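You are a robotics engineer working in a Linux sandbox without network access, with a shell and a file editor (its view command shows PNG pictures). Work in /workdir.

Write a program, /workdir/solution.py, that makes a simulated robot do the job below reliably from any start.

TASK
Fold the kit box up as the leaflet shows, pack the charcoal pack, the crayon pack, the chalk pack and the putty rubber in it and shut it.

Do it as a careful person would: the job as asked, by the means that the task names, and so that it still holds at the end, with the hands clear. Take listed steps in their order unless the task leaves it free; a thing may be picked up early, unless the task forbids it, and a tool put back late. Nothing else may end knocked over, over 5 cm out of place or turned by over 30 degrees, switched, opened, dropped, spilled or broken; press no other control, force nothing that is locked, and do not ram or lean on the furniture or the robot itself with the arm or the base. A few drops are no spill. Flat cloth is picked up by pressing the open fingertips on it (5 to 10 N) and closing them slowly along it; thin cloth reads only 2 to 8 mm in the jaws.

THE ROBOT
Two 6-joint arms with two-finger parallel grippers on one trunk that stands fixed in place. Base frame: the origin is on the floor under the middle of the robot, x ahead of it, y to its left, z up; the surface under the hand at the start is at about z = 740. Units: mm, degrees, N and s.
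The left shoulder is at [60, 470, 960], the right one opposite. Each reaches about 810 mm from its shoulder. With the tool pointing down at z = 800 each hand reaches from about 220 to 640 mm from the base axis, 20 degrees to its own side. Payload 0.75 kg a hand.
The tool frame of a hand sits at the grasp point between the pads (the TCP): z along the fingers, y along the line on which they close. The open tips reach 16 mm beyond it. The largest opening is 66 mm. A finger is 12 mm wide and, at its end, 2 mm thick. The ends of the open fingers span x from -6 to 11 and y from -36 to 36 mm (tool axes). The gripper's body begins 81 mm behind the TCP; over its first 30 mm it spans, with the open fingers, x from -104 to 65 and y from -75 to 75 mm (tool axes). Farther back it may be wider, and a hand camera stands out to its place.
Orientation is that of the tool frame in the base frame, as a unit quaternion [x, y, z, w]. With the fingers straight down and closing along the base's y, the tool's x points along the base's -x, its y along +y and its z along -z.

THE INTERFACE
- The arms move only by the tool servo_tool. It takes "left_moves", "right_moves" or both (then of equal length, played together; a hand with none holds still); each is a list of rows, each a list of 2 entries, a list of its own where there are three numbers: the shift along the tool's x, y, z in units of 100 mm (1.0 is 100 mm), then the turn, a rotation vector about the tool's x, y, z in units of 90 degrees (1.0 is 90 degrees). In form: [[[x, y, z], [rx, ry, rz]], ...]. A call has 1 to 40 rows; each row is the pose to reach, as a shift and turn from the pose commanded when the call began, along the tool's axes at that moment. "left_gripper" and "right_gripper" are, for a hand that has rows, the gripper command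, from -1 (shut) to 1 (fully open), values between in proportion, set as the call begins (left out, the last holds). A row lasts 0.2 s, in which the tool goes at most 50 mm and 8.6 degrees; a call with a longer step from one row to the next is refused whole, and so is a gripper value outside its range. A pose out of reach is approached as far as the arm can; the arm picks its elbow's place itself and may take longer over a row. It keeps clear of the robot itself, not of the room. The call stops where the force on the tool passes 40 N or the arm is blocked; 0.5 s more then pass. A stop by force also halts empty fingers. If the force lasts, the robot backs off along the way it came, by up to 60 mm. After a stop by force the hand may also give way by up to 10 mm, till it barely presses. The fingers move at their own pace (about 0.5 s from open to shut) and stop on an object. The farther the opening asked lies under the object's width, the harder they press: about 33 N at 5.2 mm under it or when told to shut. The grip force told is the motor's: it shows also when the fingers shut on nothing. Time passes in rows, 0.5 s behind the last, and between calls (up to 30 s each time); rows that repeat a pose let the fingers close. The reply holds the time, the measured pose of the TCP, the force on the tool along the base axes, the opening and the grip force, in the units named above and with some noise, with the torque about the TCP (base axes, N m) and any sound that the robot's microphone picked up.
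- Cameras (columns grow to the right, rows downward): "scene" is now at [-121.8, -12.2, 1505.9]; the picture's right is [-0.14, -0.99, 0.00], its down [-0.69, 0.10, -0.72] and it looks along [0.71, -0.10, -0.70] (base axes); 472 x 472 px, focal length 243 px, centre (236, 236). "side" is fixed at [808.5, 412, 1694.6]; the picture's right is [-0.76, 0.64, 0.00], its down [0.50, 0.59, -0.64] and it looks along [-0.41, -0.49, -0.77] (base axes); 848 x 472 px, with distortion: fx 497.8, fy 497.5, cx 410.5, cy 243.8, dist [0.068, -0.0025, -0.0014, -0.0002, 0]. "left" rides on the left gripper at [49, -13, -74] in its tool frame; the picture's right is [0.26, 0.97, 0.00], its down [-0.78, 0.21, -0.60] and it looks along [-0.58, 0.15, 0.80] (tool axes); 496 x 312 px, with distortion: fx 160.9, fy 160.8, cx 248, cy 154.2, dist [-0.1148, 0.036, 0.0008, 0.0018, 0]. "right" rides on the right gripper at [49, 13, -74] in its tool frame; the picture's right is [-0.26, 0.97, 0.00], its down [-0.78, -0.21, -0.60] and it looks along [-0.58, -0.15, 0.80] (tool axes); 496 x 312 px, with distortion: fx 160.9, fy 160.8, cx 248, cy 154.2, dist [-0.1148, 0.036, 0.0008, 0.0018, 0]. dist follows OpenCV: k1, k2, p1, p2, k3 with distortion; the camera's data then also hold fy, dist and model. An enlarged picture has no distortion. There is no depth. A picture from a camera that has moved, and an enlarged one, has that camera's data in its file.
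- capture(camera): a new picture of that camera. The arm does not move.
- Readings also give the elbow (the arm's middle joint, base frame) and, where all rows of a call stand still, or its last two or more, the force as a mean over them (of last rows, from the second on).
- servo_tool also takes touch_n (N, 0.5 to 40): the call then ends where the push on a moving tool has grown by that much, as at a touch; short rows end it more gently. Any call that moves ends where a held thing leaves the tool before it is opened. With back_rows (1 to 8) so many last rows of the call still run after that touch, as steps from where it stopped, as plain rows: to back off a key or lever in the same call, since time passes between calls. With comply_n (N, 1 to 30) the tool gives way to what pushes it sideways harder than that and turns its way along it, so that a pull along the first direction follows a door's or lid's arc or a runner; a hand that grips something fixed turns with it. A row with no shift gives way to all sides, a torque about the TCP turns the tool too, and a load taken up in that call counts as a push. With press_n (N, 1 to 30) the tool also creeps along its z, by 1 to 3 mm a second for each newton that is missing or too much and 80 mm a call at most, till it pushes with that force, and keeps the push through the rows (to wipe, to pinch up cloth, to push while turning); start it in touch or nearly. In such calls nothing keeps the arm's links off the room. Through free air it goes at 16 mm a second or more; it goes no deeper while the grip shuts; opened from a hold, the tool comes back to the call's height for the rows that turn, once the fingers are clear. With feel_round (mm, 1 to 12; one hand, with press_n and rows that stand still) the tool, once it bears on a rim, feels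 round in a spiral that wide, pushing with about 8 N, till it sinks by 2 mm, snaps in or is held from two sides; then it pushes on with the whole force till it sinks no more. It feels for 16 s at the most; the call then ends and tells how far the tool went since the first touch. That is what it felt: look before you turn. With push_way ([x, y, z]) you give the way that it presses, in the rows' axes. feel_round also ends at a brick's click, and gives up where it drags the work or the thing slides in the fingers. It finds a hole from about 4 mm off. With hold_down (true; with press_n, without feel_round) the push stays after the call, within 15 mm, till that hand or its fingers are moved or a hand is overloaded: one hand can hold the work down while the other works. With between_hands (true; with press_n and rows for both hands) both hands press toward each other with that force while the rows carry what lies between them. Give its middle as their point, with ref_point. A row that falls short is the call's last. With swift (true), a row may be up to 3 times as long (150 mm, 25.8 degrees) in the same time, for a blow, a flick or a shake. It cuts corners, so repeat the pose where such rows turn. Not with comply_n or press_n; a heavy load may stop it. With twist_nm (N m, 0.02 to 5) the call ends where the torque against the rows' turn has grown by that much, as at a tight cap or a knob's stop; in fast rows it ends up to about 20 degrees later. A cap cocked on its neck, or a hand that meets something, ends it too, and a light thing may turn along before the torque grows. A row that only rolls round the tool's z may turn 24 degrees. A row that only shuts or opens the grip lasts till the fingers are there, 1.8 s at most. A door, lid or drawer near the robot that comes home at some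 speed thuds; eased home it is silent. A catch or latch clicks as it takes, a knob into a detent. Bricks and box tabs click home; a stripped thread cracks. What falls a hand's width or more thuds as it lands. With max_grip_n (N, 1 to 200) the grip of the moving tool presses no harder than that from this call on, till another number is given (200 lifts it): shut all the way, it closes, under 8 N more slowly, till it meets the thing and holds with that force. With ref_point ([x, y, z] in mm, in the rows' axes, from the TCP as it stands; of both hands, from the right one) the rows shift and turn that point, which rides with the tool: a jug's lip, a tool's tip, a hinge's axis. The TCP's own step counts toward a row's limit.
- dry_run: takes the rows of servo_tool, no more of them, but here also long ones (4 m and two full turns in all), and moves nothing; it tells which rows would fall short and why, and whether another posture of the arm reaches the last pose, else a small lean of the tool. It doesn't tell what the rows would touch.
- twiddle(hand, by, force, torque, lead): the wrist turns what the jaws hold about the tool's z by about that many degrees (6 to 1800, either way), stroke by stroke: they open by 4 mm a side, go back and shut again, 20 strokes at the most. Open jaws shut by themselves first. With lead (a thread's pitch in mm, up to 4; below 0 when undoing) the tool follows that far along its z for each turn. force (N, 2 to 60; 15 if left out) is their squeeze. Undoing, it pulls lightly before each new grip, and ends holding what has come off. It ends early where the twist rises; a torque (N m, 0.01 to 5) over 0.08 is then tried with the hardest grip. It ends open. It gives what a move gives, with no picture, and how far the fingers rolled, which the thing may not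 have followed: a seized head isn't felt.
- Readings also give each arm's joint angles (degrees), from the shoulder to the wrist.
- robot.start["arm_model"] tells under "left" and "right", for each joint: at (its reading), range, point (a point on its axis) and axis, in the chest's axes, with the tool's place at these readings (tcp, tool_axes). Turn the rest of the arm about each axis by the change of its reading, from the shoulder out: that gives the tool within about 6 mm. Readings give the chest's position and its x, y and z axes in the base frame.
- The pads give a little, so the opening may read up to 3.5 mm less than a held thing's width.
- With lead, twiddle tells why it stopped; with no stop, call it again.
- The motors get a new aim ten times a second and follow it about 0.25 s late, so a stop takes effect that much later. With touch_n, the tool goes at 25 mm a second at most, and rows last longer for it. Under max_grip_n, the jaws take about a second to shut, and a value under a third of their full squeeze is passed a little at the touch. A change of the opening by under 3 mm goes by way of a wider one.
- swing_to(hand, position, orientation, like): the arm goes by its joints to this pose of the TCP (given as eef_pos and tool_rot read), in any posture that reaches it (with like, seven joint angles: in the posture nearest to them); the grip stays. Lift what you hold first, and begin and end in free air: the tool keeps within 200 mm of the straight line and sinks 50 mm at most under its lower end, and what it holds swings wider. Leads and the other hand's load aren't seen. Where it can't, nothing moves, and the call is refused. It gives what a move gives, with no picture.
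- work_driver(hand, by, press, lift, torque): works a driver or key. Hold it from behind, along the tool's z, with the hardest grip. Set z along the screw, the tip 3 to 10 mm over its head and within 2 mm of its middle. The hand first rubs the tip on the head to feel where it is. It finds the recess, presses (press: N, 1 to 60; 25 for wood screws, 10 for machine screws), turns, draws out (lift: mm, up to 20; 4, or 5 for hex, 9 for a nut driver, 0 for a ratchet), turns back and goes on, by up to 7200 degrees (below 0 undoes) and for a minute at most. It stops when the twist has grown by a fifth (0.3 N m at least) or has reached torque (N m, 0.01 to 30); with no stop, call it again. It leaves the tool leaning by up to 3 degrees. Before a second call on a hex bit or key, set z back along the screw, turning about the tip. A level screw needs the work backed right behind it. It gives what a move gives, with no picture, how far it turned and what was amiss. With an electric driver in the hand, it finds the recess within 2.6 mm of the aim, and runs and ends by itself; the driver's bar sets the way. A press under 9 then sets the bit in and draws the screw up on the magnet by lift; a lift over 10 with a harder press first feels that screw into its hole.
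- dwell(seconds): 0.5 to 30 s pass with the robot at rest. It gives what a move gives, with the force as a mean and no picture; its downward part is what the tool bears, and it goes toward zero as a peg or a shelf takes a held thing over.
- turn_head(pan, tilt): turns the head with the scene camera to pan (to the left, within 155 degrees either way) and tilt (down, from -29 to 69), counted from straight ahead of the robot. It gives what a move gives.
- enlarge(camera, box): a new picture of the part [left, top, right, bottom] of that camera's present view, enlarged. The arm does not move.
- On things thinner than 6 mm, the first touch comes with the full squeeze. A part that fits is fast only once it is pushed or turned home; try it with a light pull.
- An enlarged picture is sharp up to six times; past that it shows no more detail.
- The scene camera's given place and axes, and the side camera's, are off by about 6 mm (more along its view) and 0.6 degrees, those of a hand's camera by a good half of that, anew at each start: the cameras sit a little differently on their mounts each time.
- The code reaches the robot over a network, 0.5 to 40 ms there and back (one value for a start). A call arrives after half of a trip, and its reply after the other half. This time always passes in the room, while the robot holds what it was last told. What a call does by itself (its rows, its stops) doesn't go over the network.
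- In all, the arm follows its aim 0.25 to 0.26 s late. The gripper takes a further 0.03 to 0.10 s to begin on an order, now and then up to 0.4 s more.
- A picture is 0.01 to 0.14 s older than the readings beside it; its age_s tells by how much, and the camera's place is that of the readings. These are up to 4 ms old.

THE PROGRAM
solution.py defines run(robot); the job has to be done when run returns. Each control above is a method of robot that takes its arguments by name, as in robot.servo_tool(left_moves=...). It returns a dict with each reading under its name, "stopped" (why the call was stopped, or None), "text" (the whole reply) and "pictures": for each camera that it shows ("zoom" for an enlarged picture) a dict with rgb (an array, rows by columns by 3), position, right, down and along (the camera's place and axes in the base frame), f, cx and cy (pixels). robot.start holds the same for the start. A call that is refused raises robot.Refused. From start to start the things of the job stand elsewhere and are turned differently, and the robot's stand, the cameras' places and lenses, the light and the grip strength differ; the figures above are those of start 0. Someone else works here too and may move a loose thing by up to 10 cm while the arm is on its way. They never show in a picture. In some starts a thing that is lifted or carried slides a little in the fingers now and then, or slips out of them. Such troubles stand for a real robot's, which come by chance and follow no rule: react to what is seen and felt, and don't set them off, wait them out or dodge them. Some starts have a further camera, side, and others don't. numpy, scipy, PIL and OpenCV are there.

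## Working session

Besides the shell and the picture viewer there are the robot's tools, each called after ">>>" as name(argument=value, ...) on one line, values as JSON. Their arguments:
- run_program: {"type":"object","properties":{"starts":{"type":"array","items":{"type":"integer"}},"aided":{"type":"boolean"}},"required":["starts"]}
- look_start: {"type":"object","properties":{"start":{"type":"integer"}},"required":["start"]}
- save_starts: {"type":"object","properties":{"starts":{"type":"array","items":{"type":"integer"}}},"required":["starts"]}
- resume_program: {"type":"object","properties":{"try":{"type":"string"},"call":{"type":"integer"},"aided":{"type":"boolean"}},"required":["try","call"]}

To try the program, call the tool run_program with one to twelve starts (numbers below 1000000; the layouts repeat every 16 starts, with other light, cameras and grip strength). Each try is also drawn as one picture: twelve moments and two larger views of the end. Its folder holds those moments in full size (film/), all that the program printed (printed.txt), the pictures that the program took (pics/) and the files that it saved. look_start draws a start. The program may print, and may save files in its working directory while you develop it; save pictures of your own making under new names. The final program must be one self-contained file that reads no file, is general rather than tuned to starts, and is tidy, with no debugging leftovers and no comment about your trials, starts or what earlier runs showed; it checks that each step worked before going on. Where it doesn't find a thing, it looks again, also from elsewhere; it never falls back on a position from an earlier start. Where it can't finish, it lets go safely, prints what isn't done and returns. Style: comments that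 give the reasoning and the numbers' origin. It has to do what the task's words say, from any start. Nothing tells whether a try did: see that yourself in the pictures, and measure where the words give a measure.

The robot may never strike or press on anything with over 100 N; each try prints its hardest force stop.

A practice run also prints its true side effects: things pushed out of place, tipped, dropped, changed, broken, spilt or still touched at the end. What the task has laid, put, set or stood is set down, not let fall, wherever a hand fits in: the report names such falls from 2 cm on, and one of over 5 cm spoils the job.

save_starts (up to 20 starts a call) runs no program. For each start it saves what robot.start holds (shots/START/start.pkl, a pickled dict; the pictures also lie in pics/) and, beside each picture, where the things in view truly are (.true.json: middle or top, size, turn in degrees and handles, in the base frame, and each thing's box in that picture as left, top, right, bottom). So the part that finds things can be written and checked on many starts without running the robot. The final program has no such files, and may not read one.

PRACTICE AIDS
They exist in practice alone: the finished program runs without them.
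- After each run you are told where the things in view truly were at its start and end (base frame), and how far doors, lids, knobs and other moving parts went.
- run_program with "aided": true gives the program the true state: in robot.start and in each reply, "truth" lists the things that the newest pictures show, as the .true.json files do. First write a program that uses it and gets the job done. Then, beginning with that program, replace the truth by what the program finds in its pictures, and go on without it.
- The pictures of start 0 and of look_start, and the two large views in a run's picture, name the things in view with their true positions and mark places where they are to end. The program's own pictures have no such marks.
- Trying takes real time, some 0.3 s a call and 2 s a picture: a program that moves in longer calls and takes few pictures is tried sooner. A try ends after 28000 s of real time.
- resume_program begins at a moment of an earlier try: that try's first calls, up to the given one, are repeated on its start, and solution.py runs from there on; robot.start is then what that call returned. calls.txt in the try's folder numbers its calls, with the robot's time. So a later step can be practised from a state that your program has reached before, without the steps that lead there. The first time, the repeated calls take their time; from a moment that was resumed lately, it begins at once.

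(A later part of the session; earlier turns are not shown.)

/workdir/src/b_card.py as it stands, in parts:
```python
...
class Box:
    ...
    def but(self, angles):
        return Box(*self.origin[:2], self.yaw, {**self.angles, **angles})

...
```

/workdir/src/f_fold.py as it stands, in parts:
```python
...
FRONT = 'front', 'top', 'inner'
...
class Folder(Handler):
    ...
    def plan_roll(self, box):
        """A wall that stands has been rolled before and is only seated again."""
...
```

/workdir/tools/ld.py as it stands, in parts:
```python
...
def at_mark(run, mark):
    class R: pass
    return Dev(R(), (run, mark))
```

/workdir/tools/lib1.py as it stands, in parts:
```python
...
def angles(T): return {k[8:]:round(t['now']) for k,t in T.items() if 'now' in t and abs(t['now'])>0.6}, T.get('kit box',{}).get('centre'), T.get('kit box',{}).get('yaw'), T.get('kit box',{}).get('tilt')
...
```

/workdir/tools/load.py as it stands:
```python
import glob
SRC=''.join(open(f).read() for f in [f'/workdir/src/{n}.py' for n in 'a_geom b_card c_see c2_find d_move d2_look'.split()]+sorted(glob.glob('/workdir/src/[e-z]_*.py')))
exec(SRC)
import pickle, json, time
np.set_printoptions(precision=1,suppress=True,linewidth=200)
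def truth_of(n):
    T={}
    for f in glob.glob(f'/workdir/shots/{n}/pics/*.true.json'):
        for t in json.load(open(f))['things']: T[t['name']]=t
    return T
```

```bash
cd /workdir && cat src/g_lid.py src/h_packs.py
```

```text
# While a fingertip pushes the lid over: angles of back wall and lid, the tip's distance from the lid's crease, and the
# tilt of the tool.  The back wall bends first, as it has the longer lever.
SWING = [(5, 0, 165, 58), (45, 8, 165, 58), (85, 14, 125, 52), (90, 35, 100, 46), (90, 60, 85, 42)]
# The same for a lid that has sprung open, with its angle counted from where it rests.  Bent any more while the back
# wall leans, it would jam its wings on the ears; so it is pushed close to its crease.
SWING_AGAIN = [(10, 0, 13, 66), (50, 0, 13, 58), (70, 4, 13, 52), (88, 9, 13, 42), (90, 14, 13, 30)]
LID = 'back', 'lid', 'flap'


def bent(box):
    return box.angles['lid'] > 26


class Closer(Folder):

    def plan_lift(self, box):
        def maker(name, flip, lean):
            def pose(angle, away=0.):
                """The fingertips reach 24 mm down on either side of a wing, and turn with it."""
                b = box.but({'back': angle})
                (_, out, up), sign, a = b.crease(name), np.sign(PANELS[name][1][0]), b.angles[name]
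                R = tool_frame(-out * cosd(a) - up * sind(a), flip * out) @ about_y(lean)
                return tip_at(b.on(name, sign * 113, 285) - away * R[:, 2], R), b
            return pose

        start = box.angles['back']
        strokes = [Plan(hand, [(make(start, 40)[0], box), make(start), make(30), make(60)], 30, abs(lean) / 15, make)
                   for hand, name, flip, lean in product(self.hands, ('wing+', 'wing-'), (1, -1), (0, 18, -18, 32, -32))
                   for make in [maker(name, flip, lean)]]
        return self.best_pair(strokes, ['wing+', 'wing-'], *self.anchors('back', [box]))

    def lift_lid(self):
        """Raises the back wall and the lid by one of its wings, so far that the fingers can then get under it."""
        box = self.known.box
        stroke, hold = self.plan_lift(box)
        hand, pose, start = stroke.hand, stroke.make, box.angles['back']
        spot = self.take_places(stroke, hold, stroke.stations[0][0])
        self.held_move(hand, spot, [pose(start)[0]])
        self.held_move(hand, spot, [hand.aim] * 5, 0, max_grip_n=15)
        self.trace(hand, 'pinched', ['back', 'lid'], True)
        self.held_move(hand, spot, [pose(angle)[0] for angle in np.r_[start:60:4, [60] * 25]], step=16)
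        self.trace(hand, 'lifted', ['back', 'lid', 'wing+', 'wing-'], True)
        self.held_move(hand, spot, [pose(angle)[0] for angle in np.arange(56, 37, -4)], step=16)
        self.held_move(hand, spot, [hand.aim] * 4 + [pose(38, 45)[0]], 30, step=15, max_grip_n=200)
        self.let_go()
        self.known.set_crease('back', 13, 6)
        self.known.set_crease('lid', 0, 4)
        self.unsettle('back ear+', 'back ear-')

    def plan_swing(self, box):
        forward = box.way(0, -1)
        table = np.add(SWING_AGAIN, (0, box.angles['lid'], 0, 0)) if bent(box) else np.array(SWING)

        def maker(u, heading, lean):
            def swing(stage, force=0., clear=0.):
                back, lid, far, tilt = along_table(table, stage)
                b = box.but({'back': back, 'lid': lid})
                R, normal = turn(lean * forward) @ tilted(forward, tilt, 1) @ about_z(heading), b.frames['lid'][0][:, 2]
                # While the lid is low, its end lies on the side of the fingers.
                under = (193 - far) * np.tan(np.arcsin(max(0, -normal @ R[:, 2])))
                return against(b.on('lid', u, 154.6 + far, -HALF), normal, R, 0, force, under + clear), b
            return swing

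        first = np.interp(box.angles['back'] + box.angles['lid'], table[:, 0] + table[:, 1], range(5))
        strokes = [Plan(hand, [(shifted(make(first, 0, 4)[0], -45 * forward), box)]
                        + [make(stage) for stage in range(min(int(first) + 1, 4), 5)], 0, abs(lean) / 10 + abs(u) / 30, make)
                   for hand, u, heading, lean in product(self.hands, (0, 40, -40), (90, -90), (0, 20, -20))
                   for make in [maker(u, heading, lean)]]
        return first, *self.best_pair(strokes, NAMES if bent(box) else ['lid', 'flap'],
                                      *self.anchors('back', [b for _, b in strokes[0].stations]))

    def plan_tuck(self, box):
        backward = box.way(0, 1)

        def maker(flip, lean):
            def corner(lid, opening=None, tilt=None, force=0.):
                """One fingertip lies on the lid; the other bends the flap to 105 degrees unless an opening is given."""
                b = box.but({'back': 88, 'lid': lid + 2, 'flap': 105})
                upper, lower = b.on('lid', 0, 312, -HALF), b.on('flap', 0, 377, -HALF)
                if tilt is None:
                    tilt = max(np.degrees(np.arctan2((upper - lower) @ UP, (upper - lower) @ backward)), 4)
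                opening = opening or np.linalg.norm(upper - lower)
                R = tilted(backward, tilt, flip) @ about_y(lean)
                return tip_at(upper + 3 * abs(sind(lean)) * UP, R, flip * opening / 2, -force * UP), b, opening
            return corner

        tucks = [Plan(hand, [make(44 if bent(box) else 60, 64)[:2], make(80)[:2], make(90, 64, 8)[:2]], 64, abs(lean) / 6, make)
                 for hand, flip, lean in product(self.hands, (1, -1), (0, 12, -12)) for make in [maker(flip, lean)]]
        stops = [Plan(hand, [(against(box.at(0, 104, 30), -backward, R, 0), tucks[0].stations[0][1])], 45, abs(tilt - 30) / 5)
                 for hand, tilt, heading in product(self.hands, (20, 30, 42), (90, -90))
                 for R in [tilted(-backward, tilt, 1) @ about_z(heading)]]
        return self.best_pair(tucks, NAMES, stops, NAMES)

    def shut_lid(self):
        """Pushes the lid over from behind.  One hand then takes it, while the other keeps the back wall up."""
        box = self.known.box
        (first, stroke, hold), (tuck, stop) = self.plan_swing(box), self.plan_tuck(box)
        rear, swing, front, backward, again = stroke.hand, stroke.make, tuck.hand, box.way(0, 1), bent(box)
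        spot = self.take_places(stroke, hold, stroke.stations[0][0])
        self.held_move(rear, spot, [swing(first, 0, 4)[0]])
        self.held_move(rear, spot, [swing(k, 6 if again else 2)[0] for k in np.r_[first:4:.125, [4] * 3]], step=16)
        if again:                        # this push also keeps the box from sliding off when the other hand leaves
            self.held_move(rear, spot, [swing(4, 11)[0]] * 3)
        for name, angle in (('back', 90), ('lid', 60)):
            self.known.set_crease(name, angle)
        self.trace(rear, 'swung', LID, True)
        self.take_lid(tuck, 44 if again else 60, 69 if again else 63)
        if not again:
            behind = stop.stations[0][0]
            self.move(rear, [shifted(rear.aim, 20 * UP + 40 * backward)])
            self.travel(rear, shifted(behind, 30 * UP + 30 * backward), stop.opening)
            self.move(rear, [shifted(behind, 12 * backward), behind], step=12)
            self.trace(rear, 'stop', LID, True)
        self.tuck_lid(front, tuck.make, 70 if again else 64)
        self.move(rear, [shifted(rear.aim, 15 * backward + 5 * UP)])
        self.let_go()
        self.known.set_crease('lid', 90, 6)

    def take_lid(self, tuck, first, last):
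        """Brings the open fingers from the front wall round the lid's front edge, and takes it down between two angles."""
        hand, way = tuck.hand, [tuck.make(lid, 64)[0] for lid in np.arange(last, first, -4)[::-1]]
        start = tuck.make(first, 64)[0]
        self.move(hand, [shifted(hand.aim, 0), shifted(hand.aim, 25 * UP - 50 * self.known.box.way(0, 1))])
        self.travel(hand, hand.in_reach(shifted(start, -40 * start.R[:, 2] + 15 * UP)), 64)
        self.move(hand, [shifted(start, 15 * UP)] + way, step=12)
        self.trace(hand, 'taken', LID, True)

    def tuck_lid(self, hand, corner, first):
        """Bends the flap in, so that it passes the front wall, and presses the lid home."""
        for opening in (55, corner(first)[2]):
            self.move(hand, [corner(first, opening)[0]] * 2, opening)
        self.trace(hand, 'bent', LID, True)
        self.move(hand, [corner(lid)[0] for lid in np.linspace(first, 80, 10)], step=6)
        self.trace(hand, 'tucked', LID, True)
        self.move(hand, [corner(80, corner(80)[2], 8)[0]])
        self.move(hand, [corner(81, 64, 8)[0]] * 2, 64)
        self.trace(hand, 'opened', LID, True)
        self.move(hand, [corner(90, 64, 8, 3)[0]] * 20, step=6)
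        self.trace(hand, 'home', LID, True)
        self.move(hand, [corner(90, 64, 8)[0], corner(85, 64, 8)[0]], step=4)


# ---------------------------------------------------------------------------------------------------- packing
# Where the blank and the low-leaning hands pass while it is folded, with its front toward +y: x and y from, to.
WORK_ZONE = np.array([(190, 635, -390, 270), (275, 560, 270, 350), (335, 505, 350, 390)])
# The rows of packs lie across the box, 11 mm apart for a fingertip, and keep clear of the wings (|u| < 79).  For each
# row its width, and for each pack in it its middle toward the robot and its yaw.  The rubber is gripped along its row,
# so it goes in first, and lies near the robot, where the hand need not lean over the ears.
ROWS = [(36, {'charcoal pack': (0, 0)}), (52, {'crayon pack': (12, 0)}),
        (46, {'putty rubber': (43, 90), 'chalk pack': (-30, 0)})]


def carried(pose, pack, goal):
    """The pose that is to the pack at the goal as this one is to the pack here."""
    R = goal.axes @ pack.axes.T
    return Pose(goal.origin + R @ (pose.p - pack.origin), R @ pose.R)


class Packer(Closer):

    def seek(self, name):
        """Looks for a pack with the scene camera, and then with the hands', also where the plate or the box hide it."""
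        self.overview()
        box = self.known.box
        spots = [(hand, np.array([x, y * hand.side, TABLE])) for x, y in
                 ((215, 420), (215, 200), (560, 480), (600, 200), (380, 560), (300, 50)) for hand in self.hands]
        for hand, spot in spots + [(hand, box.at(0, 0)) for hand in self.hands]:
            if name in self.packs:
                return
            self.park(self.other(hand))
            for pose in self.viewpoints(hand, [spot], 1):
                self.travel(hand, pose, OPEN, height=85)
                self.note_packs(self.picture(hand.name), [name])
        if name not in self.packs:
            raise Trouble('the %s is not to be seen' % name)

    def plan_carry(self, pack, goals, box):
        """The grip across a pack that also lets the hand lay it down at one of the goals (pack, cost), either way round."""
        plans = []
        for hand, axis, flip, lean, off in product(self.hands, (1, 0), (1, -1), (0, 10, -10, 20, -20, 32, -32), (0, .18, -.18)):
            tip = pack.origin + off * pack.size[1 - axis] * pack.axes[:, 1 - axis] + (4 + 5.5 * abs(sind(lean))) * UP
            take = tip_at(tip, tool_frame(-UP, flip * pack.axes[:, axis]) @ about_y(lean))
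            if pack.size[axis] < OPEN - 10 and hand.margin(take) > 0:
                # In the box, the fingers have most room in the middle, between the ears.
                plans += [Plan(hand, [(take, box), (put, box)], pack.size[axis] + 6,
                               cost + abs(lean) / 5 + 10 * abs(off) + self.in_box(put.p) * abs(box.local(put.p)[0]) / 5, laid)
                          for goal, cost in goals for laid in (goal, Pack(goal.name, goal.origin, goal.yaw + 180))
                          for put in [carried(take, pack, laid)]]
        return self.best(plans, [pack.name, 'base', 'lid', 'front', 'top', 'inner'][:6 if box.angles['front'] < 8 else 3])

    def measure(self, hand, pack):
        """Enters where the hand's camera shows a pack to be, near where it is thought to be."""
        view = self.picture(hand.name)
        found = fit_pack(view, view.pose(self.known.state), pack, self.known.box)
        if found is None:
            self.packs.pop(pack.name, None)
            raise Trouble('the %s is not where it was' % pack.name)
        self.packs[pack.name] = found
        return found

    def carry(self, name, goals):
        """Picks a pack up and lays it down at one of the goals."""
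        for _ in range(3):
            pack = self.packs[name]
            plan = self.plan_carry(pack, goals, self.known.box)
            hand, take = plan.hand, plan.stations[0][0]
            self.make_room(plan)
            self.bring([(hand, hand.backed(take), OPEN)])
            found = self.measure(hand, pack)
            take = carried(take, pack, Pack(name, found.origin, pack.yaw + wrap(found.yaw - pack.yaw, 180)))
            if np.linalg.norm(found.origin - pack.origin) < 12 and abs(wrap(found.yaw - pack.yaw, 180)) < 12:
                break
        else:
            raise Trouble('the %s does not stay where it is' % name)
        width = plan.opening - 6
        wide = max([opening for opening in np.minimum(width + np.array([12, 18, 26]), OPEN)
                    if self.room(hand.spheres(take, opening), touched=[name, 'base', 'lid']) > 0], default=plan.opening)
        self.move(hand, [shifted(take, 25 * UP)], wide)
        self.lower(hand, take)
        self.move(hand, [take] * 7, 0, max_grip_n=20)
        self.trace(hand, 'gripped ' + name)
        # Length and width of the nearly square rubber are easily mistaken, and either will do.
        width = min((size for size in pack.size[:2] if abs(size - width) < 10), key=lambda size: abs(size - 1.5 - hand.width))
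        centres, radii = self.packs.pop(name).spheres()
        hand.load = Load(((centres - take.p) @ take.R, radii), width, take)
        self.set_down(hand, plan.stations[1][0])
        self.measure(hand, plan.make)

    def lower(self, hand, pose):
        """Goes down to a pose, and makes sure that nothing has held the hand up."""
        self.move(hand, [pose] * 2, step=10)
        if hand.now.p[2] > pose.p[2] + 7:
            raise Trouble('the %s hand has met something' % hand.name)

    def check_load(self, hand):
        """The pads give by up to 3.5 mm."""
        if not -6 < hand.width - hand.load.width < 4:
            raise Trouble('the pack is not in the %s hand' % hand.name)

    def set_down(self, hand, put):
        """Carries the load, no higher than it must, and lays it down at a pose."""
        def above(pose):
            return hand.backed(pose) if self.in_box(pose.p) else hand.in_reach(shifted(pose, 35 * UP))

        self.check_load(hand)
        self.move(hand, [above(shifted(hand.aim, min(0, hand.load.taken.p[2] - hand.aim.p[2]) * UP))], step=14)
        self.check_load(hand)
        self.bring([(hand, above(put), None)])
        self.check_load(hand)
        if self.in_box(put.p):
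            self.lower(hand, shifted(put, 40 * UP))                  # just below the walls' top
        self.lower(hand, shifted(put, 6 * UP))
        self.move(hand, [put._replace(push=-2 * UP)] * 2, step=3)
        self.trace(hand, 'laid')
        self.release(hand)

    def release(self, hand):
        hand.load = None
        self.move(hand, [shifted(hand.aim, 0)] * 3, hand.width + 9, max_grip_n=200)
        self.move(hand, [shifted(hand.aim, 22 * UP), hand.backed(hand.aim)], step=14)
        self.move(hand, [hand.aim], OPEN)

    def in_box(self, point):
        return self.known.box.angles['side+'] > 45 and np.all(np.abs(self.known.box.local(point)[:2]) < 100)

    def intrusion(self, pack, goal):
        """How far a pack reaches into the work zone, or into the way by which the box is to slide to a goal."""
        box, (x, y, _) = self.known.box, pack.spheres()[0].T[..., None]
        y, (x0, x1, y0, y1) = y * np.sign(goal.way(0, -1)[1]), WORK_ZONE.T
        return max(np.max(np.min([x - x0, x1 - x, y - y0, y1 - y], 0)) + 9,
                   30 - min(np.min(box.toward(goal, k).gaps(pack.spheres())) for k in np.linspace(0, 1, 7)))

    def free_spots(self, name, goal):
        """The free spots on the table (pack, cost) that are most out of the way, near the pack and easy to reach."""
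        here, (near, right, left), found = self.packs[name], self.table, []
        for x, y, yaw in product(range(260, 631, 37), range(-620, 621, 20), (0, 90)):
            pack = Pack(name, (x, y, TABLE), yaw)
            spheres, corners = pack.spheres(), pack.corners()
            if (abs(y) > 280 and corners[:, 0].min() > max(near + 15, 225) and self.leaflet_gap(spheres) > 45
                    and right + 15 < corners[:, 1].min() and corners[:, 1].max() < left - 15
                    and all(np.min(other.gaps(spheres)) > 35 for other in self.packs.values() if other is not here)
                    and np.min(self.known.box.gaps(spheres)) > 30):
                reach = np.linalg.norm((pack.origin - shoulder(np.sign(y)))[:2])
                found.append((pack, max(self.intrusion(pack, goal), -15) / 2 + max(abs(reach - 400) - 110, 0) / 10
                              + np.linalg.norm(pack.origin - here.origin) / 80 + 30 * (y * here.origin[1] < 0)))
        return sorted(found, key=lambda spot: spot[1])[:10]

    def set_aside(self, name, goal):
        """Moves a pack to a free spot; one that no hand can grip is slid toward the middle of a hand's range."""
        spots, origin = self.free_spots(name, goal), self.packs[name].origin
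        try:
            self.carry(name, spots)
        except NoPlan:
            self.slide(name, [70 * unit([400, 450 * hand.side, origin[2]] - origin) for hand in self.hands])

    def slide(self, name, shifts):
        """Slides a pack under the shut fingertips, by the shift that is given for the hand that does it."""
        top, box = self.packs[name].at([0, 0, 1]), self.known.box
        plan = self.best([Plan(hand, [(shut_tip(top + k * shift, R), box) for k in (0, 1)], 0, cost)
                          for hand, shift in zip(self.hands, shifts)
                          for R, cost in leaning(hand, top, (0, 20, 35, 50), (0, 30, -30))], [name])
        hand, (start, end) = plan.hand, [pose for pose, _ in plan.stations]
        self.make_room(plan)
        self.bring([(hand, hand.backed(start), 0)])
        self.move(hand, [shifted(start, 8 * UP), start._replace(push=-8 * UP), end._replace(push=-8 * UP)], step=12)
        self.move(hand, [end, hand.backed(end)])
        del self.packs[name]

    def slots(self, box):
        """Where each pack is to lie; if it can be, each hand fills the row at its own end of the box."""
        if not self.stowed:
            charcoal, chalk = (box.local(self.packs[name].origin)[1] for name in ('charcoal pack', 'chalk pack'))
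            self.rows = ROWS if charcoal < chalk else ROWS[::-1]
        # The first row leaves room for a finger behind the front wall.
        slots, v, near = {}, -64, -np.sign(box.way(1, 0)[0])
        for width, row in self.rows:
            slots.update({name: Pack(name, box.at(near * u, v + width / 2, CARD_TOP), box.yaw + yaw)
                          for name, (u, yaw) in row.items()})
            v += width + 11
        return slots

    def stow(self, name):
        self.stowed.pop(name, None)
        self.carry(name, [(self.slots(self.known.box)[name], 0)])
        self.enter(self.packs[name])

    def enter(self, pack):
        """Counts a pack as stowed if it lies clear of where the wings and the flap come down."""
        box = self.known.box
        u, v, _ = box.local(pack.corners()).T
        if np.all((np.abs(u) < 79) & (v > -80) & (v < 102)):
            self.stowed[pack.name] = box.local(pack.origin), pack.yaw - box.yaw
```

```bash
cd /workdir && cat src/i_job.py tools/dev.py
```

```text
# ---------------------------------------------------------------------------------------------------- the job
# For each kind of panel: the angle at which it is to rest, the least that will do, and what is added to the angle at
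# which it is held for the give of fingers and box.  The wings lean in a little, so as to pass the sides; the flap
# stays short of square, since only its rubbing on the inner wall keeps the lid shut.
FOLDS = {'side': (91, 87, 3), 'ear': (87, 78, 0), 'wing': (98, 90, -1), 'flap': (77, 66, -1)}
# How the front wall and the lid may stand after a step, whether it has worked or not.
FRONT_STATES = [dict(zip(FRONT, angles)) for angles in ((0, 0, 6), (42, 1, 10), (50, 53, 50), (90, 80, 100), (90, 90, 90))]
LID_STATES = [dict(back=back, lid=lid) for back, lid in [
    *product((0, 13, 30, 48), (0, 15, 30, 45, 58)), (12, 74), (68, 50), (88, 63), (88, 78), (89, 91)]]
# A step: its name, the creases that it moves (None if it leaves the box alone), a function that raises NoPlan for a box
# on which it cannot be done, and the function that does it.
Step = namedtuple('Step', 'name creases plan act')
MOST_TRIES = 10
# Where the base best lies (x, and y toward its front) for both arms to reach all of the blank, and later all of the box.
FOLDING_PLACE, PACKING_PLACE = (424, 60), (404, 25)


class Job(Packer):
    """Looks at the box, takes the step that is due by the leaflet, and looks again."""

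    def __init__(self, robot):
        super().__init__(robot)
        self.tries, self.held, self.folded = Counter(), {}, set()
        self.looked = self.placed = self.squared = self.pressed = self.packed = False
        self.seatings, self.step, self.home = 0, None, FOLDING_PLACE

    def panel_steps(self, names):
        """Steps for those of the panels that do not stand yet, the ones far from the robot first."""
        box, steps = self.known.box, []
        for name in sorted(names, key=lambda name: -box.crease(name)[0][0]):
            angle, (wanted, least, give) = box.angles[name], FOLDS[name.strip('+-').split()[-1]]
            if angle >= least:
                self.folded.add(name)
            # A crease has some play, which other steps take up.  But a wing that leans out lands on a side.
            if name in self.folded and angle > least - (4 if 'wing' in name else 15):
                continue
            held = held_for(wanted) + give
            if name in self.held and angle > wanted - 25:
                held = min(self.held[name] + 1.3 * (wanted - angle), 172)
            creases = [crease for crease in CREASES if hangs_on(crease, name) or crease == PANELS[name][0]]
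            if 'ear' in name and angle < -20 and self.tries['hook ' + name] <= 1 + self.tries['fold ' + name]:
                steps.append(Step('hook ' + name, creases, partial(self.plan_hook, name=name), partial(self.hook_ear, name)))
            elif 'ear' not in name and angle < (10 if self.tries['crack ' + name] <= self.tries['fold ' + name] else 5):
                steps.append(Step('crack ' + name, [name], partial(self.plan_panel, name=name, held=held),
                                  partial(self.crack, name)))
            else:
                plan = partial(self.plan_ear if 'ear' in name else self.plan_sweep, name=name, held=held)
                steps.append(Step('fold ' + name, creases, plan, partial(self.fold, name, wanted, held)))
        return steps

    def plan_panel(self, box, name, held):
        """A place for a crack has to do for the sweep too; the crack shoves the box by 10 mm."""
        self.plan_crack(box, name)
        shoved = box.origin - 10 * box.crease(name)[1]
        self.plan_sweep(Box(*shoved[:2], box.yaw, {**box.angles, name: 11}), name, held)

    def fold(self, name, wanted, held):
        (self.fold_ear if 'ear' in name else self.sweep)(name, wanted, held)
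        self.held[name] = held

    def front_steps(self):
        box = self.known.box
        if stands(box):
            # The wall soon springs open if its tabs are not in, so after four seatings it counts without the two clicks.
            if self.pressed and (self.clicks >= 2 or self.seatings >= 4):
                self.front_home = True
                self.known.locked = [*FRONT, 'side+', 'side-', 'front ear+', 'front ear-']
                for name in self.known.locked:
                    self.known.set_crease(name, 89.5, .7)
                return []
            if not self.pressed:
                return [Step('press the front', FRONT, self.plan_press, self.press)]
            return [Step('seat the front', FRONT, self.plan_roll, self.roll)]
        self.clicks = self.seatings = 0
        if not self.squared and box.angles['front'] < 70:
            return [Step('square the sides', ['side+', 'side-'], self.plan_square, self.square)]
        if box.angles['front'] > 28:
            return [Step('roll the front', FRONT, self.plan_roll, self.roll)]
        if box.angles['front'] + box.angles['inner'] < 4.5 and self.tries['crack inner'] < 2 * self.tries['raise the front'] + 3:
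            return [Step('crack inner', FRONT, partial(self.plan_crack, name='inner'), partial(self.crack, 'inner'))]
        return [Step('raise the front', FRONT, self.plan_raise, self.raise_front)]

    def square(self):
        self.square_sides()
        self.squared = True

    def roll(self):
        self.plan_roll(self.known.box)
        self.pressed = self.squared = False
        self.roll_front()
        self.seatings += 1

    def press(self):
        self.press_front()
        self.pressed = True

    def plan_rest(self, box):
        """The box stays where it is packed, so the place has to do for all that is left."""
        for name, slot in self.slots(box).items():
            if name not in self.stowed:
                self.plan_carry(slot, [(slot, 0)], box)
        self.plan_lift(box)
        self.plan_shut(box.but({'back': 13}))

    def plan_shut(self, box):
        self.plan_swing(box)
        self.plan_tuck(box)

    def pack(self, name):
        box = self.known.box
        if not self.stowed:
            self.plan_rest(box)
        slot = self.slots(box)[name]
        self.plan_carry(slot, [(slot, 0)], box)
        try:
            self.stow(name)
        except NoPlan:
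            origin = self.packs[name].origin
            if self.in_box(origin):      # it lies too close to a wall for a finger
                self.slide(name, [(slot.origin - origin) * [1, 1, 0]] * 2)
            else:                        # it takes a leaning grip where it lies, and an upright one in the box
                self.set_aside(name, box)

    def count_packs(self):
        """All four packs have to be seen in the box, and clear of the lid's way, before it is shut."""
        self.unsettle('back ear+', 'back ear-', 'wing+', 'wing-')
        views = self.look()
        for name in PACKS:
            fits = [fit_pack(view, view.pose(self.known.state), self.packs[name], self.known.box) for view in views]
            del self.stowed[name], self.packs[name]
            for found in filter(None, fits):
                if name not in self.stowed:
                    self.packs[name] = found
                    self.enter(found)
        self.packed = len(self.stowed) == len(PACKS)

    def pack_steps(self):
        if self.home != PACKING_PLACE:
            self.home, self.placed = PACKING_PLACE, False
        for name in self.slots(self.known.box):
            if name not in self.stowed:
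                return [Step('pack the ' + name, None, self.plan_rest, partial(self.pack, name))]
        return [] if self.packed else [Step('count the packs', None, None, self.count_packs)]

    def nudge(self, ear):
        self.fold_ear(ear, 87, 104)
        self.unsettle('wing+', 'wing-')

    def lid_steps(self):
        angles = self.known.box.angles
        if angles['back'] > 80 and angles['back'] + angles['lid'] > 176:
            return []
        if angles['back'] > 7:
            return [Step('shut the lid', LID, self.plan_shut, self.shut_lid)]
        # An ear that stands out by 15 degrees jams the rising wall.  The packs leave just room to take up its play.
        lifts = self.tries['lift the lid']
        return [Step('nudge ' + name, [name], partial(self.plan_ear, name=name, held=104), partial(self.nudge, name))
                for name in ('back ear+', 'back ear-') if angles[name] < 80 + 5 * lifts and self.tries['nudge ' + name] <= lifts
                ] or [Step('lift the lid', ['back', 'lid'], self.plan_lift, self.lift_lid)]

    def due(self):
        """The steps that may come next."""
        missing = [name for name in PACKS if name not in self.packs]
        if missing:
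            return [Step('find the ' + missing[0], None, None, partial(self.seek, missing[0]))]
        if not self.front_home or len(self.folded) < 9:
            home = self.places()[0]
            for name, pack in self.packs.items():
                if self.intrusion(pack, home) > 12 and self.tries['move the ' + name] < 3:
                    return [Step('move the ' + name, None, None, partial(self.set_aside, name, home))]
        steps = []
        if not self.front_home:
            steps = (self.panel_steps(['side+', 'side-']) or self.panel_steps([name for name in CREASES if 'ear' in name])
                     or self.front_steps())
        if not self.tries['lift the lid']:
            steps = steps or self.panel_steps(['wing+', 'wing-', 'flap']) or self.pack_steps()
        return steps or self.lid_steps()

    def places(self):
        """Places for the box between the arms and clear of the leaflet, those with most room for both arms first."""
        box = self.known.box
        toward, found = np.sign(box.way(0, -1)[1]), []
        for x, y, yaw in product(range(354, 455, 10), (25, 60, 90, 125), range(-15, 16, 5)):
            place = Box(x, toward * y, 90 + toward * (90 + yaw), box.angles)
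            if self.leaflet_gap((place.edges()[0], 0)) > 11 and x - 130 > self.table[0]:
                found.append((abs(x - self.home[0]) / 10 + abs(y - self.home[1]) / 20 + abs(yaw) / 4, place))
        if not found:
            raise Trouble('there is no room for the box')
        return [place for _, place in sorted(found, key=lambda entry: entry[0])]

    def relocate(self, steps):
        """Slides the box to where one of the steps can be done, if possible even when it lands a little off."""
        box = self.known.box
        packs = [pack for name, pack in self.packs.items() if name not in self.stowed]
        places = [place for place in self.places() if all(
            np.min(box.toward(place, k).gaps(pack.spheres())) > 6 for pack in packs for k in (.25, .5, .75, 1))]
        errors = [(0, 0, 0), (4, 2, 1), (-4, 2, -1), (2, -2, -1)]
        for count, step, place in product((4, 2, 1), [step for step in steps if step.plan], places):
            there = np.abs(place.edges()[0] - box.edges()[0]).max() < 8
            if there and self.placed:
                continue
            try:
                for error in errors[:count]:
                    step.plan(Box(*np.add(error, [*place.origin[:2], place.yaw]), box.angles))
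            except NoPlan:
                continue
            if there:
                self.placed = self.looked = True
                return
            for share in (1, .6, .3):    # a long way may take more than one hold
                try:
                    (self.tow if self.stowed else self.drag)(box.toward(place, share))
                except NoPlan:
                    continue
                self.placed = share == 1
                return
        raise Trouble('there is no place where the hands can ' + steps[0].name)

    def take(self, steps):
        """Does the first of the steps that can be done where the box is, or else moves the box."""
        for step in steps:
            self.step, self.failures = step, self.tries[step.name]
            if self.failures >= MOST_TRIES:
                return False
            if self.placed or not step.plan:
                self.tries[step.name] += 1
                self.looked = step.creases is None
                try:
                    step.act()
                    self.step = None
                    return True
                except NoPlan:
                    if not step.plan:
                        raise
                    self.tries[step.name] -= 1
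        self.step, self.failures, self.looked = None, 0, False
        self.tries['move the box to ' + steps[0].name] += 1
        if self.tries['move the box to ' + steps[0].name] > MOST_TRIES:
            return False
        self.relocate(steps)
        return True

    def withdraw(self):
        """After trouble: a pack goes back to where it was taken, the fingers let go, and the hands rise."""
        for hand in self.hands:
            hand.restart()
        for hand in self.hands:
            if hand.load and hand.width > 12:
                try:
                    self.set_down(hand, hand.load.taken)
                except Trouble:
                    self.drop_off(hand)
            hand.load = None
        for hand, shift in product(sorted(self.hands, key=lambda hand: -hand.opening), (0, 15, 30, 35)):
            try:
                if not shift and hand.opening < hand.width + 1 and hand.width > 1.5:
                    self.move(hand, [hand.aim] * 3, min(hand.width + 20, OPEN), max_grip_n=200)
                elif shift and hand.aim.p[2] < TABLE + 200 and self.clearance(hand, hand.aim) < 60:
                    self.move(hand, [hand.in_reach(shifted(hand.aim, shift * unit(UP - .5 * hand.aim.R[:, 2])))], max_grip_n=200)
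            except Trouble:
                pass

    def drop_off(self, hand):
        """Lays a load that cannot be taken anywhere down right under the hand."""
        try:
            self.move(hand, [hand.in_reach(shifted(hand.aim, (hand.load.taken.p[2] - hand.aim.p[2]) * UP))], touch_n=12)
        except Trouble:
            pass
        try:
            self.release(hand)
        except Trouble:
            pass

    def advance(self):
        """Looks if need be and takes one step; False when there is none to take."""
        if not self.tints:
            self.calibrate()
        elif not self.looked:
            self.look(LID_STATES if self.packed else [] if self.front_home or not self.tries['crack inner'] else FRONT_STATES)
        self.looked = True
        steps = self.due()
        self.left = [step.name for step in steps]
        return bool(steps) and self.take(steps)

    def work(self):
        self.left, troubles = ['find the box'], 0
        while troubles < 40:
            try:
                if not self.advance():
                    break
            except Trouble as trouble:
                print('%s: %s' % (self.step.name if self.step else 'between steps', trouble))
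                self.known.loosen(self.step and self.step.creases or (), 12)
                self.withdraw()
                self.looked, self.step, troubles = False, None, troubles + 1
        try:
            self.park_both()
        except Trouble:
            self.withdraw()
        print('Not done: %s, and what comes after that.' % ', '.join(self.left) if self.left else 'The box is packed and shut.')


def run(robot):
    Job(robot).work()
# ---- development only
import pickle, time, os, sys, glob, traceback
np.set_printoptions(precision=1, suppress=True, linewidth=200)
TRUE_NAMES = {'side+': 'right side', 'side-': 'left side', 'front ear+': 'right front ear', 'front ear-': 'left front ear',
              'back ear+': 'right back ear', 'back ear-': 'left back ear', 'front': 'front wall', 'top': 'wall top',
              'inner': 'inner wall', 'back': 'back wall', 'lid': 'lid', 'wing+': 'right lid wing', 'wing-': 'left lid wing', 'flap': 'lid flap'}
FIX = False
PEEK = False


def enc(o):
    if isinstance(o, (Pose, Load)): return ('@nt', type(o).__name__, [enc(x) for x in o])
    if isinstance(o, Hand): return ('@o', 'Hand', enc({k: v for k, v in o.__dict__.items() if k != 'known'}))
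    if isinstance(o, View): return ('@o', 'View', enc({k: v for k, v in o.__dict__.items() if k not in ('rgb', 'colours', 'source')}))
    if isinstance(o, Estimate): return ('@o', 'Estimate', dict(state=o.state, cov=o.cov, built=(None, None), locked=o.locked))
    if isinstance(o, (Pack, Box)): return ('@o', type(o).__name__, o.__dict__)
    if type(o) is dict: return {k: enc(v) for k, v in o.items()}
    if type(o) in (list, tuple): return type(o)(enc(v) for v in o)
    return o


def dec(o):
    if type(o) is tuple and len(o) == 3 and isinstance(o[0], str) and o[0] == '@nt': return globals()[o[1]](*[dec(x) for x in o[2]])
    if type(o) is tuple and len(o) == 3 and isinstance(o[0], str) and o[0] == '@o' and o[1] == 'Estimate' and 'locked' not in o[2]: o[2]['locked'] = []
    if type(o) is tuple and len(o) == 3 and isinstance(o[0], str) and o[0] == '@o':
        c = globals()[o[1]]; x = c.__new__(c); x.__dict__.update(dec(o[2])); return x
    if type(o) is dict: return {k: dec(v) for k, v in o.items()}
    if type(o) in (list, tuple): return type(o)(dec(v) for v in o)
    return o


def pack_view(v):
    return (v.camera, dict({k: x for k, x in v.source.items() if k != 'rgb'}, png=cv2.imencode('.png', v.source['rgb'])[1]), v.joints, v.spheres, v.tint)


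def unpack_view(r):
    return View(r[0], dict(r[1], rgb=cv2.imdecode(r[1]['png'], 1)), r[2], r[3], r[4])


class Dev(Job):
    def __init__(s, robot, resume=None):
        s.n = 0; s.truth = {}; s.t = 0; s.marks = {}; s.side = None; s.grasp = {}
        super().__init__(robot) if not resume else None
        if resume:
            run, mark = resume
            d = pickle.load(open(f'/workdir/runs/{run}/marks.pkl', 'rb'))
            s.marks = {k: v for k, v in d.items() if k <= mark}
            s.__dict__.update(dec(pickle.loads(d[mark]))); s.robot = robot; s.n = mark; s.step = None
            for h in s.hands: h.known = s.known
        else:
            s.heed(robot.start)
            c = robot.start.get('pictures', {}).get('side')
            if c: s.side = dict({k: np.array(v) for k, v in c.items() if k != 'rgb'}, shape=c['rgb'].shape[:2])
        s.t0 = time.time()

    def mark(s, text=''):
        s.marks[s.n] = pickle.dumps(enc({k: v for k, v in s.__dict__.items() if k not in ('robot', 'marks', 't0', 'step')}))
        pickle.dump(s.marks, open('marks.pkl', 'wb'))
        print(f'== {s.n} t={s.t:.0f} real={time.time()-s.t0:.0f} {text}')

    def heed(s, r):
        s.t = r.get('t', s.t); s.grasp = {k: r.get(k + '_grasp_force', s.grasp.get(k)) for k in ('left', 'right')}
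        for t in r.get('truth') or []: s.truth[t['name']] = dict(t, n=s.n)
        extra = [l for l in r['text'].split('\n') if not l.startswith(('t:', 'left_', 'right_', 'chest', 'head', 'stops so')) and 'joints allow' not in l and l.strip()]
        if extra and s.n and not r.get('pictures') and not r.get('stopped'): print('TEXT', s.n, extra)
        if r.get('stopped'): print('STOP', s.n, r['stopped'], [f.name + ':%d' % f.lineno for f in traceback.extract_stack()[-7:-2]])

    def call(s, control, **kw):
        s.n += 1
        try: r = super().call(control, **kw)
        except Trouble as e:
            print('REFUSED', s.n, control, str(e)[:150]); raise
        s.heed(r); return r

    def view_of(s, camera, picture):
        v = super().view_of(camera, picture); v.n = s.n; v.source = picture; return v

    def record(s, kind, views, **more):
        pickle.dump(dict(n=s.n, truth=dict(s.truth), views=[pack_view(v) for v in views], first=views[0].n, **more), open(f'{kind}{s.n:04d}.pkl', 'wb'))

    def update(s, views, reaches, guesses=None):
        before = s.known.state.copy(), s.known.cov.copy()
        ok = super().update(views, reaches, guesses)
        s.record('look', views, state=before[0], cov=before[1], reaches=reaches, guesses=guesses, after=s.known.state.copy(), ok=ok)
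        s.compare('look' if ok else 'LOOK FAILED', views[0].n - 1, ok); return ok

    def true_angle(s, name):
        t = s.truth.get('kit box ' + TRUE_NAMES[name]); return t and (t['now'], t['n'])

    def compare(s, text, since=0, ok=True):
        b = s.known.box; t = s.truth.get('kit box'); out = f'[{s.n}] {text} {b.origin[:2].round()} {b.yaw:.0f}'
        if t:
            out += f" err {(b.origin - t['centre'])[:2]} {wrap(b.yaw - t['yaw']):.1f}" + (f" TILT {t['tilt']}" if t['tilt'] else '')
        last = s.__dict__.setdefault('last_angles', {})
        for k in CREASES:
            a = s.true_angle(k); a = a[0] if a and a[1] >= since else None; e = b.angles[k]
            if a is None:
                if abs(e - last.get(k, 0)) > 2.5: out += f' | {k} {e:.0f}/?'; last[k] = e
            elif abs(e - a) > 3 or abs(a - last.get(k, 0)) > 2:
                out += f' | {k} {e:.0f}/{a:.0f}'; last[k] = a
                if FIX and ok and abs(e - a) > (3 if abs(a) < 12 and 'ear' not in k else 7): s.known.set_crease(k, a, 2); out += ' FIX'
        print(out)

    def confirm(s, hand):
        fit, got = s.known.fit, []
        def spy(views, *a):
            r = fit(views, *a); got.append((views, r)); return r
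        s.known.fit = spy
        try: super().confirm(hand)
        except Trouble:
            s.record('confirm', got[0][0], state=s.known.state.copy(), cov=s.known.cov.copy()); raise
        finally:
            del s.known.fit
            if got:
                state, _, wanted, fitting = got[0][1]
                moved = np.linalg.norm(box_of(state).edges()[0] - s.known.box.edges()[0], axis=1).max()
                print(f'[{s.n}] confirm {moved:.1f}', *['%d/%d' % (f[fitting].sum(), f[wanted].sum()) for f in (ALONG, ~ALONG)])

    def pack_error(s, p):
        t = s.truth.get(p.name)
        return f"{p.name[:4]} {p.origin[:2].round()}" + (f" err {(p.origin - t['centre'])[:2]} {wrap(p.yaw - t['yaw'], 180):.0f} z {t['centre'][2]} tilt {t['tilt']}" + ('' if t['n'] > s.n - 3 else ' old') if t else '')

    def measure(s, hand, pack):
        try:
            found = super().measure(hand, pack); print(f'[{s.n}] measure', s.pack_error(found)); return found
        except Trouble:
            print(f'[{s.n}] MEASURE FAILED', s.pack_error(pack)); raise
        finally:
            s.record('pack', [s.last_view[hand.name]], state=s.known.state.copy(), pack=enc(pack))

    def calibrate(s):
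        super().calibrate()
        print('table', s.table, 'leaflet', s.leaflet and (s.leaflet[0][:2], s.leaflet[1][:2] * 57), *[s.pack_error(p) for p in s.packs.values()], sep='\n  ')

    def drag(s, goal):
        print(f'drag to {goal.origin[:2]} {goal.yaw:.0f}'); super().drag(goal)

    def take(s, steps):
        s.mark(', '.join(step.name for step in steps)); return super().take(steps)

    def withdraw(s):
        print(f'[{s.n}] withdraw'); s.peek(s.known.box.at(0, 50), 260); super().withdraw()

    def peek(s, point, half=90):
        c = s.side
        try:
            if c is None: return s.close_up(np.array([point - half, point + half]))
            d = point - c['position']; z = d @ c['along']; u = c['cx'] + c['f'] * (d @ c['right']) / z; v = c['cy'] + c['f'] * (d @ c['down']) / z
            k = c['f'] * half / z; H, W = c['shape']
            s.call('enlarge', camera='side', box=[int(max(0, u - k * W / H)), int(max(0, v - k)), int(min(W, u + k * W / H)), int(min(H, v + k))])
        except Trouble: pass

    def trace(s, hand, text, name=None, picture=False):
        b = s.known.box; now = hand.now; extra = ''
        if picture or PEEK:
            s.peek(now.p)
            for k in ([name] if isinstance(name, str) else name or []):
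                a = s.true_angle(k); extra += f' {k}={a[0]:.{1 if k in FRONT else 0}f}' if a and a[1] == s.n else ''
            t = s.truth.get('kit box')
            if t and t['n'] == s.n and t['tilt']: extra += f" tilt {t['tilt']}"
        print(f'[{s.n}] {hand.name[0]} {text}: e', ((now.p - hand.aim.p) @ b.axes).round(), 'F', (hand.force @ b.axes).round(), f'w {hand.width:.1f} g {s.grasp[hand.name]:.0f}' + extra)


def quiet(f):
    """keeps the reply short: the print-out goes to a file"""
    def run(robot):
        out = sys.stdout; sys.stdout = open('trace.txt', 'w', buffering=1)
        try: f(robot)
        except BaseException:
            tb = traceback.format_exc(); print(tb); sys.stdout = out; print(tb[-100:])
        sys.stdout = out
    return run
```

```bash
cd /workdir && sleep 120; cat /tmp/m2.txt; tail -30 /tmp/mock/trace.txt | cut -c1-200
```

```text
== 350 t=628 real=106 roll the front
[354] confirm 0.3 298/299 84/95
[359] l upright: e [1. 2. 1.] F [0. 0. 0.] w 34.0 g 0
[361] l top by 0: e [  5.  -4. -14.] F [0. 0. 0.] w 26.0 g 0
[363] l slid: e [ 2. -4. -7.] F [0. 0. 0.] w 46.0 g 0
[365] l rolled: e [-0. -9. -6.] F [0. 0. 0.] w 40.0 g 0
[367] l low: e [ 1. -8. -1.] F [0. 0. 8.] w 40.0 g 0
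[369] l pinched: e [-1. -8. -3.] F [0. 0. 1.] w 0.0 g 0
[370] holder [ 0.  0. 34.] push 25
[371] holder [ 0.  0. 36.] push 25
[372] l one finger: e [  2. -20.  -0.] F [ 0.  0. 18.] w 24.0 g 0
[373] holder [ 0.  0. 36.] push 24
[374] l stroked: e [  2. -21.  -0.] F [ 0.  0. 18.] w 24.0 g 0
[375] holder [ 0.  0. 36.] push 24
[376] l stroked: e [  2. -21.  -0.] F [ 0.  0. 18.] w 24.0 g 0
[377] holder [ 0.  0. 35.] push 23
[378] l stroked: e [  2. -21.  -0.] F [ 0.  0. 18.] w 24.0 g 0
[379] holder [ 0.  0. 35.] push 20
[380] holder [ 0.  0. 35.] push 20
holder [0. 0. 0.]
[390] look [425.  60.] -180 | front 91/? | top 71/? | inner 100/?
== 390 t=701 real=120 press the front
[393] confirm 4.6 254/272 204/212
[397] l pressed: e [ 10.  -8. -25.] F [0. 0. 0.] w 30.0 g 0
[407] look [425.  60.] -180 | top 87/? | inner 90/?
== 407 t=731 real=126 crack wing-, crack flap, crack wing+
[410] confirm 0.5 281/282 185/186
[417] r tilted: e [25. 13. -1.] F [ 0.  0. 40.] w 52.0 g 0
[429] look [424.  60.] -180 | front ear+ 90/? | top 89/? | wing- 11/?
== 429 t=766 real=131 fold wing-, crack flap, crack wing+
```

```bash
cd /workdir && export OMP_NUM_THREADS=1 OPENBLAS_NUM_THREADS=1; cat tools/ld.py; cat > /tmp/t1.py <<'EOF'
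exec(open('/workdir/tools/ld.py').read())
import time
j = at_mark('078_start447', 599)
b = j.known.box
print({k: round(v) for k, v in b.angles.items()})
for ang in ((50,55,56),(48,50,45),(55,60,60)):
    bb = b.but(dict(zip(FRONT, ang)))
    t=time.time()
    try:
        s, h = j.plan_roll(bb); print(ang, 'ok', s.hand.name, s.cost, h.cost, time.time()-t)
    except Trouble as e: print(ang, e)
j = at_mark('078_start433', 918)
b = j.known.box
print({k: round(v) for k, v in b.angles.items()}, b.origin, b.yaw)
for back, lid in ((45,45),(40,50),(50,42),(30,30),(13,0),(68,50),(85,70), (12,74)):
    bb = b.but(dict(back=back, lid=lid))
    for f in (j.plan_swing, j.plan_tuck):
        try:
            r = f(bb); print(back, lid, f.__name__, 'ok', r[-2].hand.name, r[0] if len(r)==3 else '')
        except Trouble as e: print(back, lid, f.__name__, e)
EOF
python /tmp/t1.py
```

```text
exec(open('/workdir/tools/load.py').read())
exec(open('/workdir/tools/dev.py').read())
def at_mark(run, mark):
    class R: pass
    return Dev(R(), (run, mark))
{'side+': 92, 'side-': 94, 'front ear+': 88, 'front ear-': 82, 'back ear+': 88, 'back ear-': 83, 'front': 50, 'top': 64, 'inner': 45, 'back': 0, 'lid': 0, 'wing+': 0, 'wing-': 0, 'flap': -1}
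(50, 55, 56) ok left 1.3333333333333333 4.5 0.935556173324585
(48, 50, 45) ok left 3.833333333333333 3.1666666666666665 0.9339640140533447
(55, 60, 60) ok left 0.0 4.166666666666667 0.9420652389526367
{'side+': 90, 'side-': 92, 'front ear+': 89, 'front ear-': 89, 'back ear+': 89, 'back ear-': 86, 'front': 89, 'top': 88, 'inner': 90, 'back': 50, 'lid': 49, 'wing+': 94, 'wing-': 103, 'flap': 78} [434.5  53.9 740. ] 184.19702646747623
45 45 plan_swing ok right 0.875
45 45 plan_tuck ok left 
40 50 plan_swing ok right 0.75
40 50 plan_tuck ok left 
50 42 plan_swing ok right 1.0
50 42 plan_tuck ok left 
30 30 plan_swing ok right 0.5
30 30 plan_tuck ok left 
13 0 plan_swing ok right 0.16666666666666666
13 0 plan_tuck ok left 
68 50 plan_swing ok right 1.75
68 50 plan_tuck ok left 
85 70 plan_swing ok right 2.4782608695652173
85 70 plan_tuck ok left 
12 74 plan_swing ok right 0.05
12 74 plan_tuck ok left 
```

```bash
cd /workdir && for i in $(seq 40); do pgrep -f mock2.py >/dev/null || break; sleep 5; done; cat /tmp/m2.txt; tail -42 /tmp/mock/trace.txt | cut -c1-170
```

```text
mock ok, t= 1290.8000000000009 calls 740
[579] l gripped crayon pack: e [ 0. -0. -0.] F [0. 0. 0.] w 51.0 g 0
[584] l laid: e [ 1. -1. -3.] F [0. 0. 0.] w 51.0 g 0
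[588] measure cray [392.  16.]
== 588 t=1023 real=177 pack the putty rubber
[591] measure putt [ 405. -616.]
[593] measure putt [ 405. -616.]
[596] r gripped putty rubber: e [-0. -1.  0.] F [0. 0. 0.] w 39.0 g 0
[601] r laid: e [ 1.  1. -2.] F [0. 0. 0.] w 39.0 g 0
[605] measure putt [362. -47.]
== 605 t=1053 real=178 pack the chalk pack
[607] measure chal [ 351. -508.]
[610] r gripped chalk pack: e [-0.  0.  0.] F [0. 0. 0.] w 43.0 g 0
[615] r laid: e [ 1.  1. -2.] F [0. 0. 0.] w 43.0 g 0
[619] measure chal [434. -46.]
== 619 t=1075 real=179 count the packs
[627] look [405.  25.] -180 | back ear- 93/? | wing- 102/?
== 627 t=1088 real=184 nudge back ear+
[631] confirm 0.6 348/378 179/192
[639] r held 104 by -3.6 N: e [ 1. -1. -0.] F [0. 0. 0.] w 0.0 g 0
[650] look [404.  25.] -180 | back ear+ 87/?
== 650 t=1125 real=191 nudge back ear-
[654] confirm 2.0 382/400 184/197
[662] r held 104 by -3.6 N: e [ 0. -2. -0.] F [0. 0. 0.] w 0.0 g 0
[673] look [405.  25.] -180 | back ear+ 91/? | back ear- 90/? | wing+ 102/? | wing- 105/?
== 673 t=1165 real=197 lift the lid
[677] confirm 0.6 389/411 174/188
[682] r pinched: e [ 0.  0. -0.] F [0. 0. 0.] w 0.0 g 0
[685] r lifted: e [ 0.  0. -0.] F [0. 0. 0.] w 0.0 g 0
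[697] look [404.  25.] -180 | back 11/?
== 697 t=1211 real=204 shut the lid
[702] confirm 0.5 326/356 135/142
[708] r swung: e [ 1.  0. -2.] F [0. 0. 0.] w 0.0 g 0
[712] l taken: e [ 0. -0. -0.] F [0. 0. 0.] w 64.0 g 0
[716] r stop: e [-0.  0. -0.] F [0. 0. 0.] w 45.0 g 0
ABORTING SHUT
[719] l bent: e [ 0. -0. -0.] F [0. 0. 0.] w 42.2 g 0
[721] l tucked: e [ 0. -0. -0.] F [0. 0. 0.] w 42.2 g 0
[724] l opened: e [-0. -0. -0.] F [0. 0. 0.] w 64.0 g 0
[726] l home: e [ 0. -1. -1.] F [0. 0. 0.] w 64.0 g 0
[738] look [404.  25.] -180 | back ear+ 87/? | back 91/? | lid 88/?
The box is packed and shut.
== 740 t=1291 real=213 end
```

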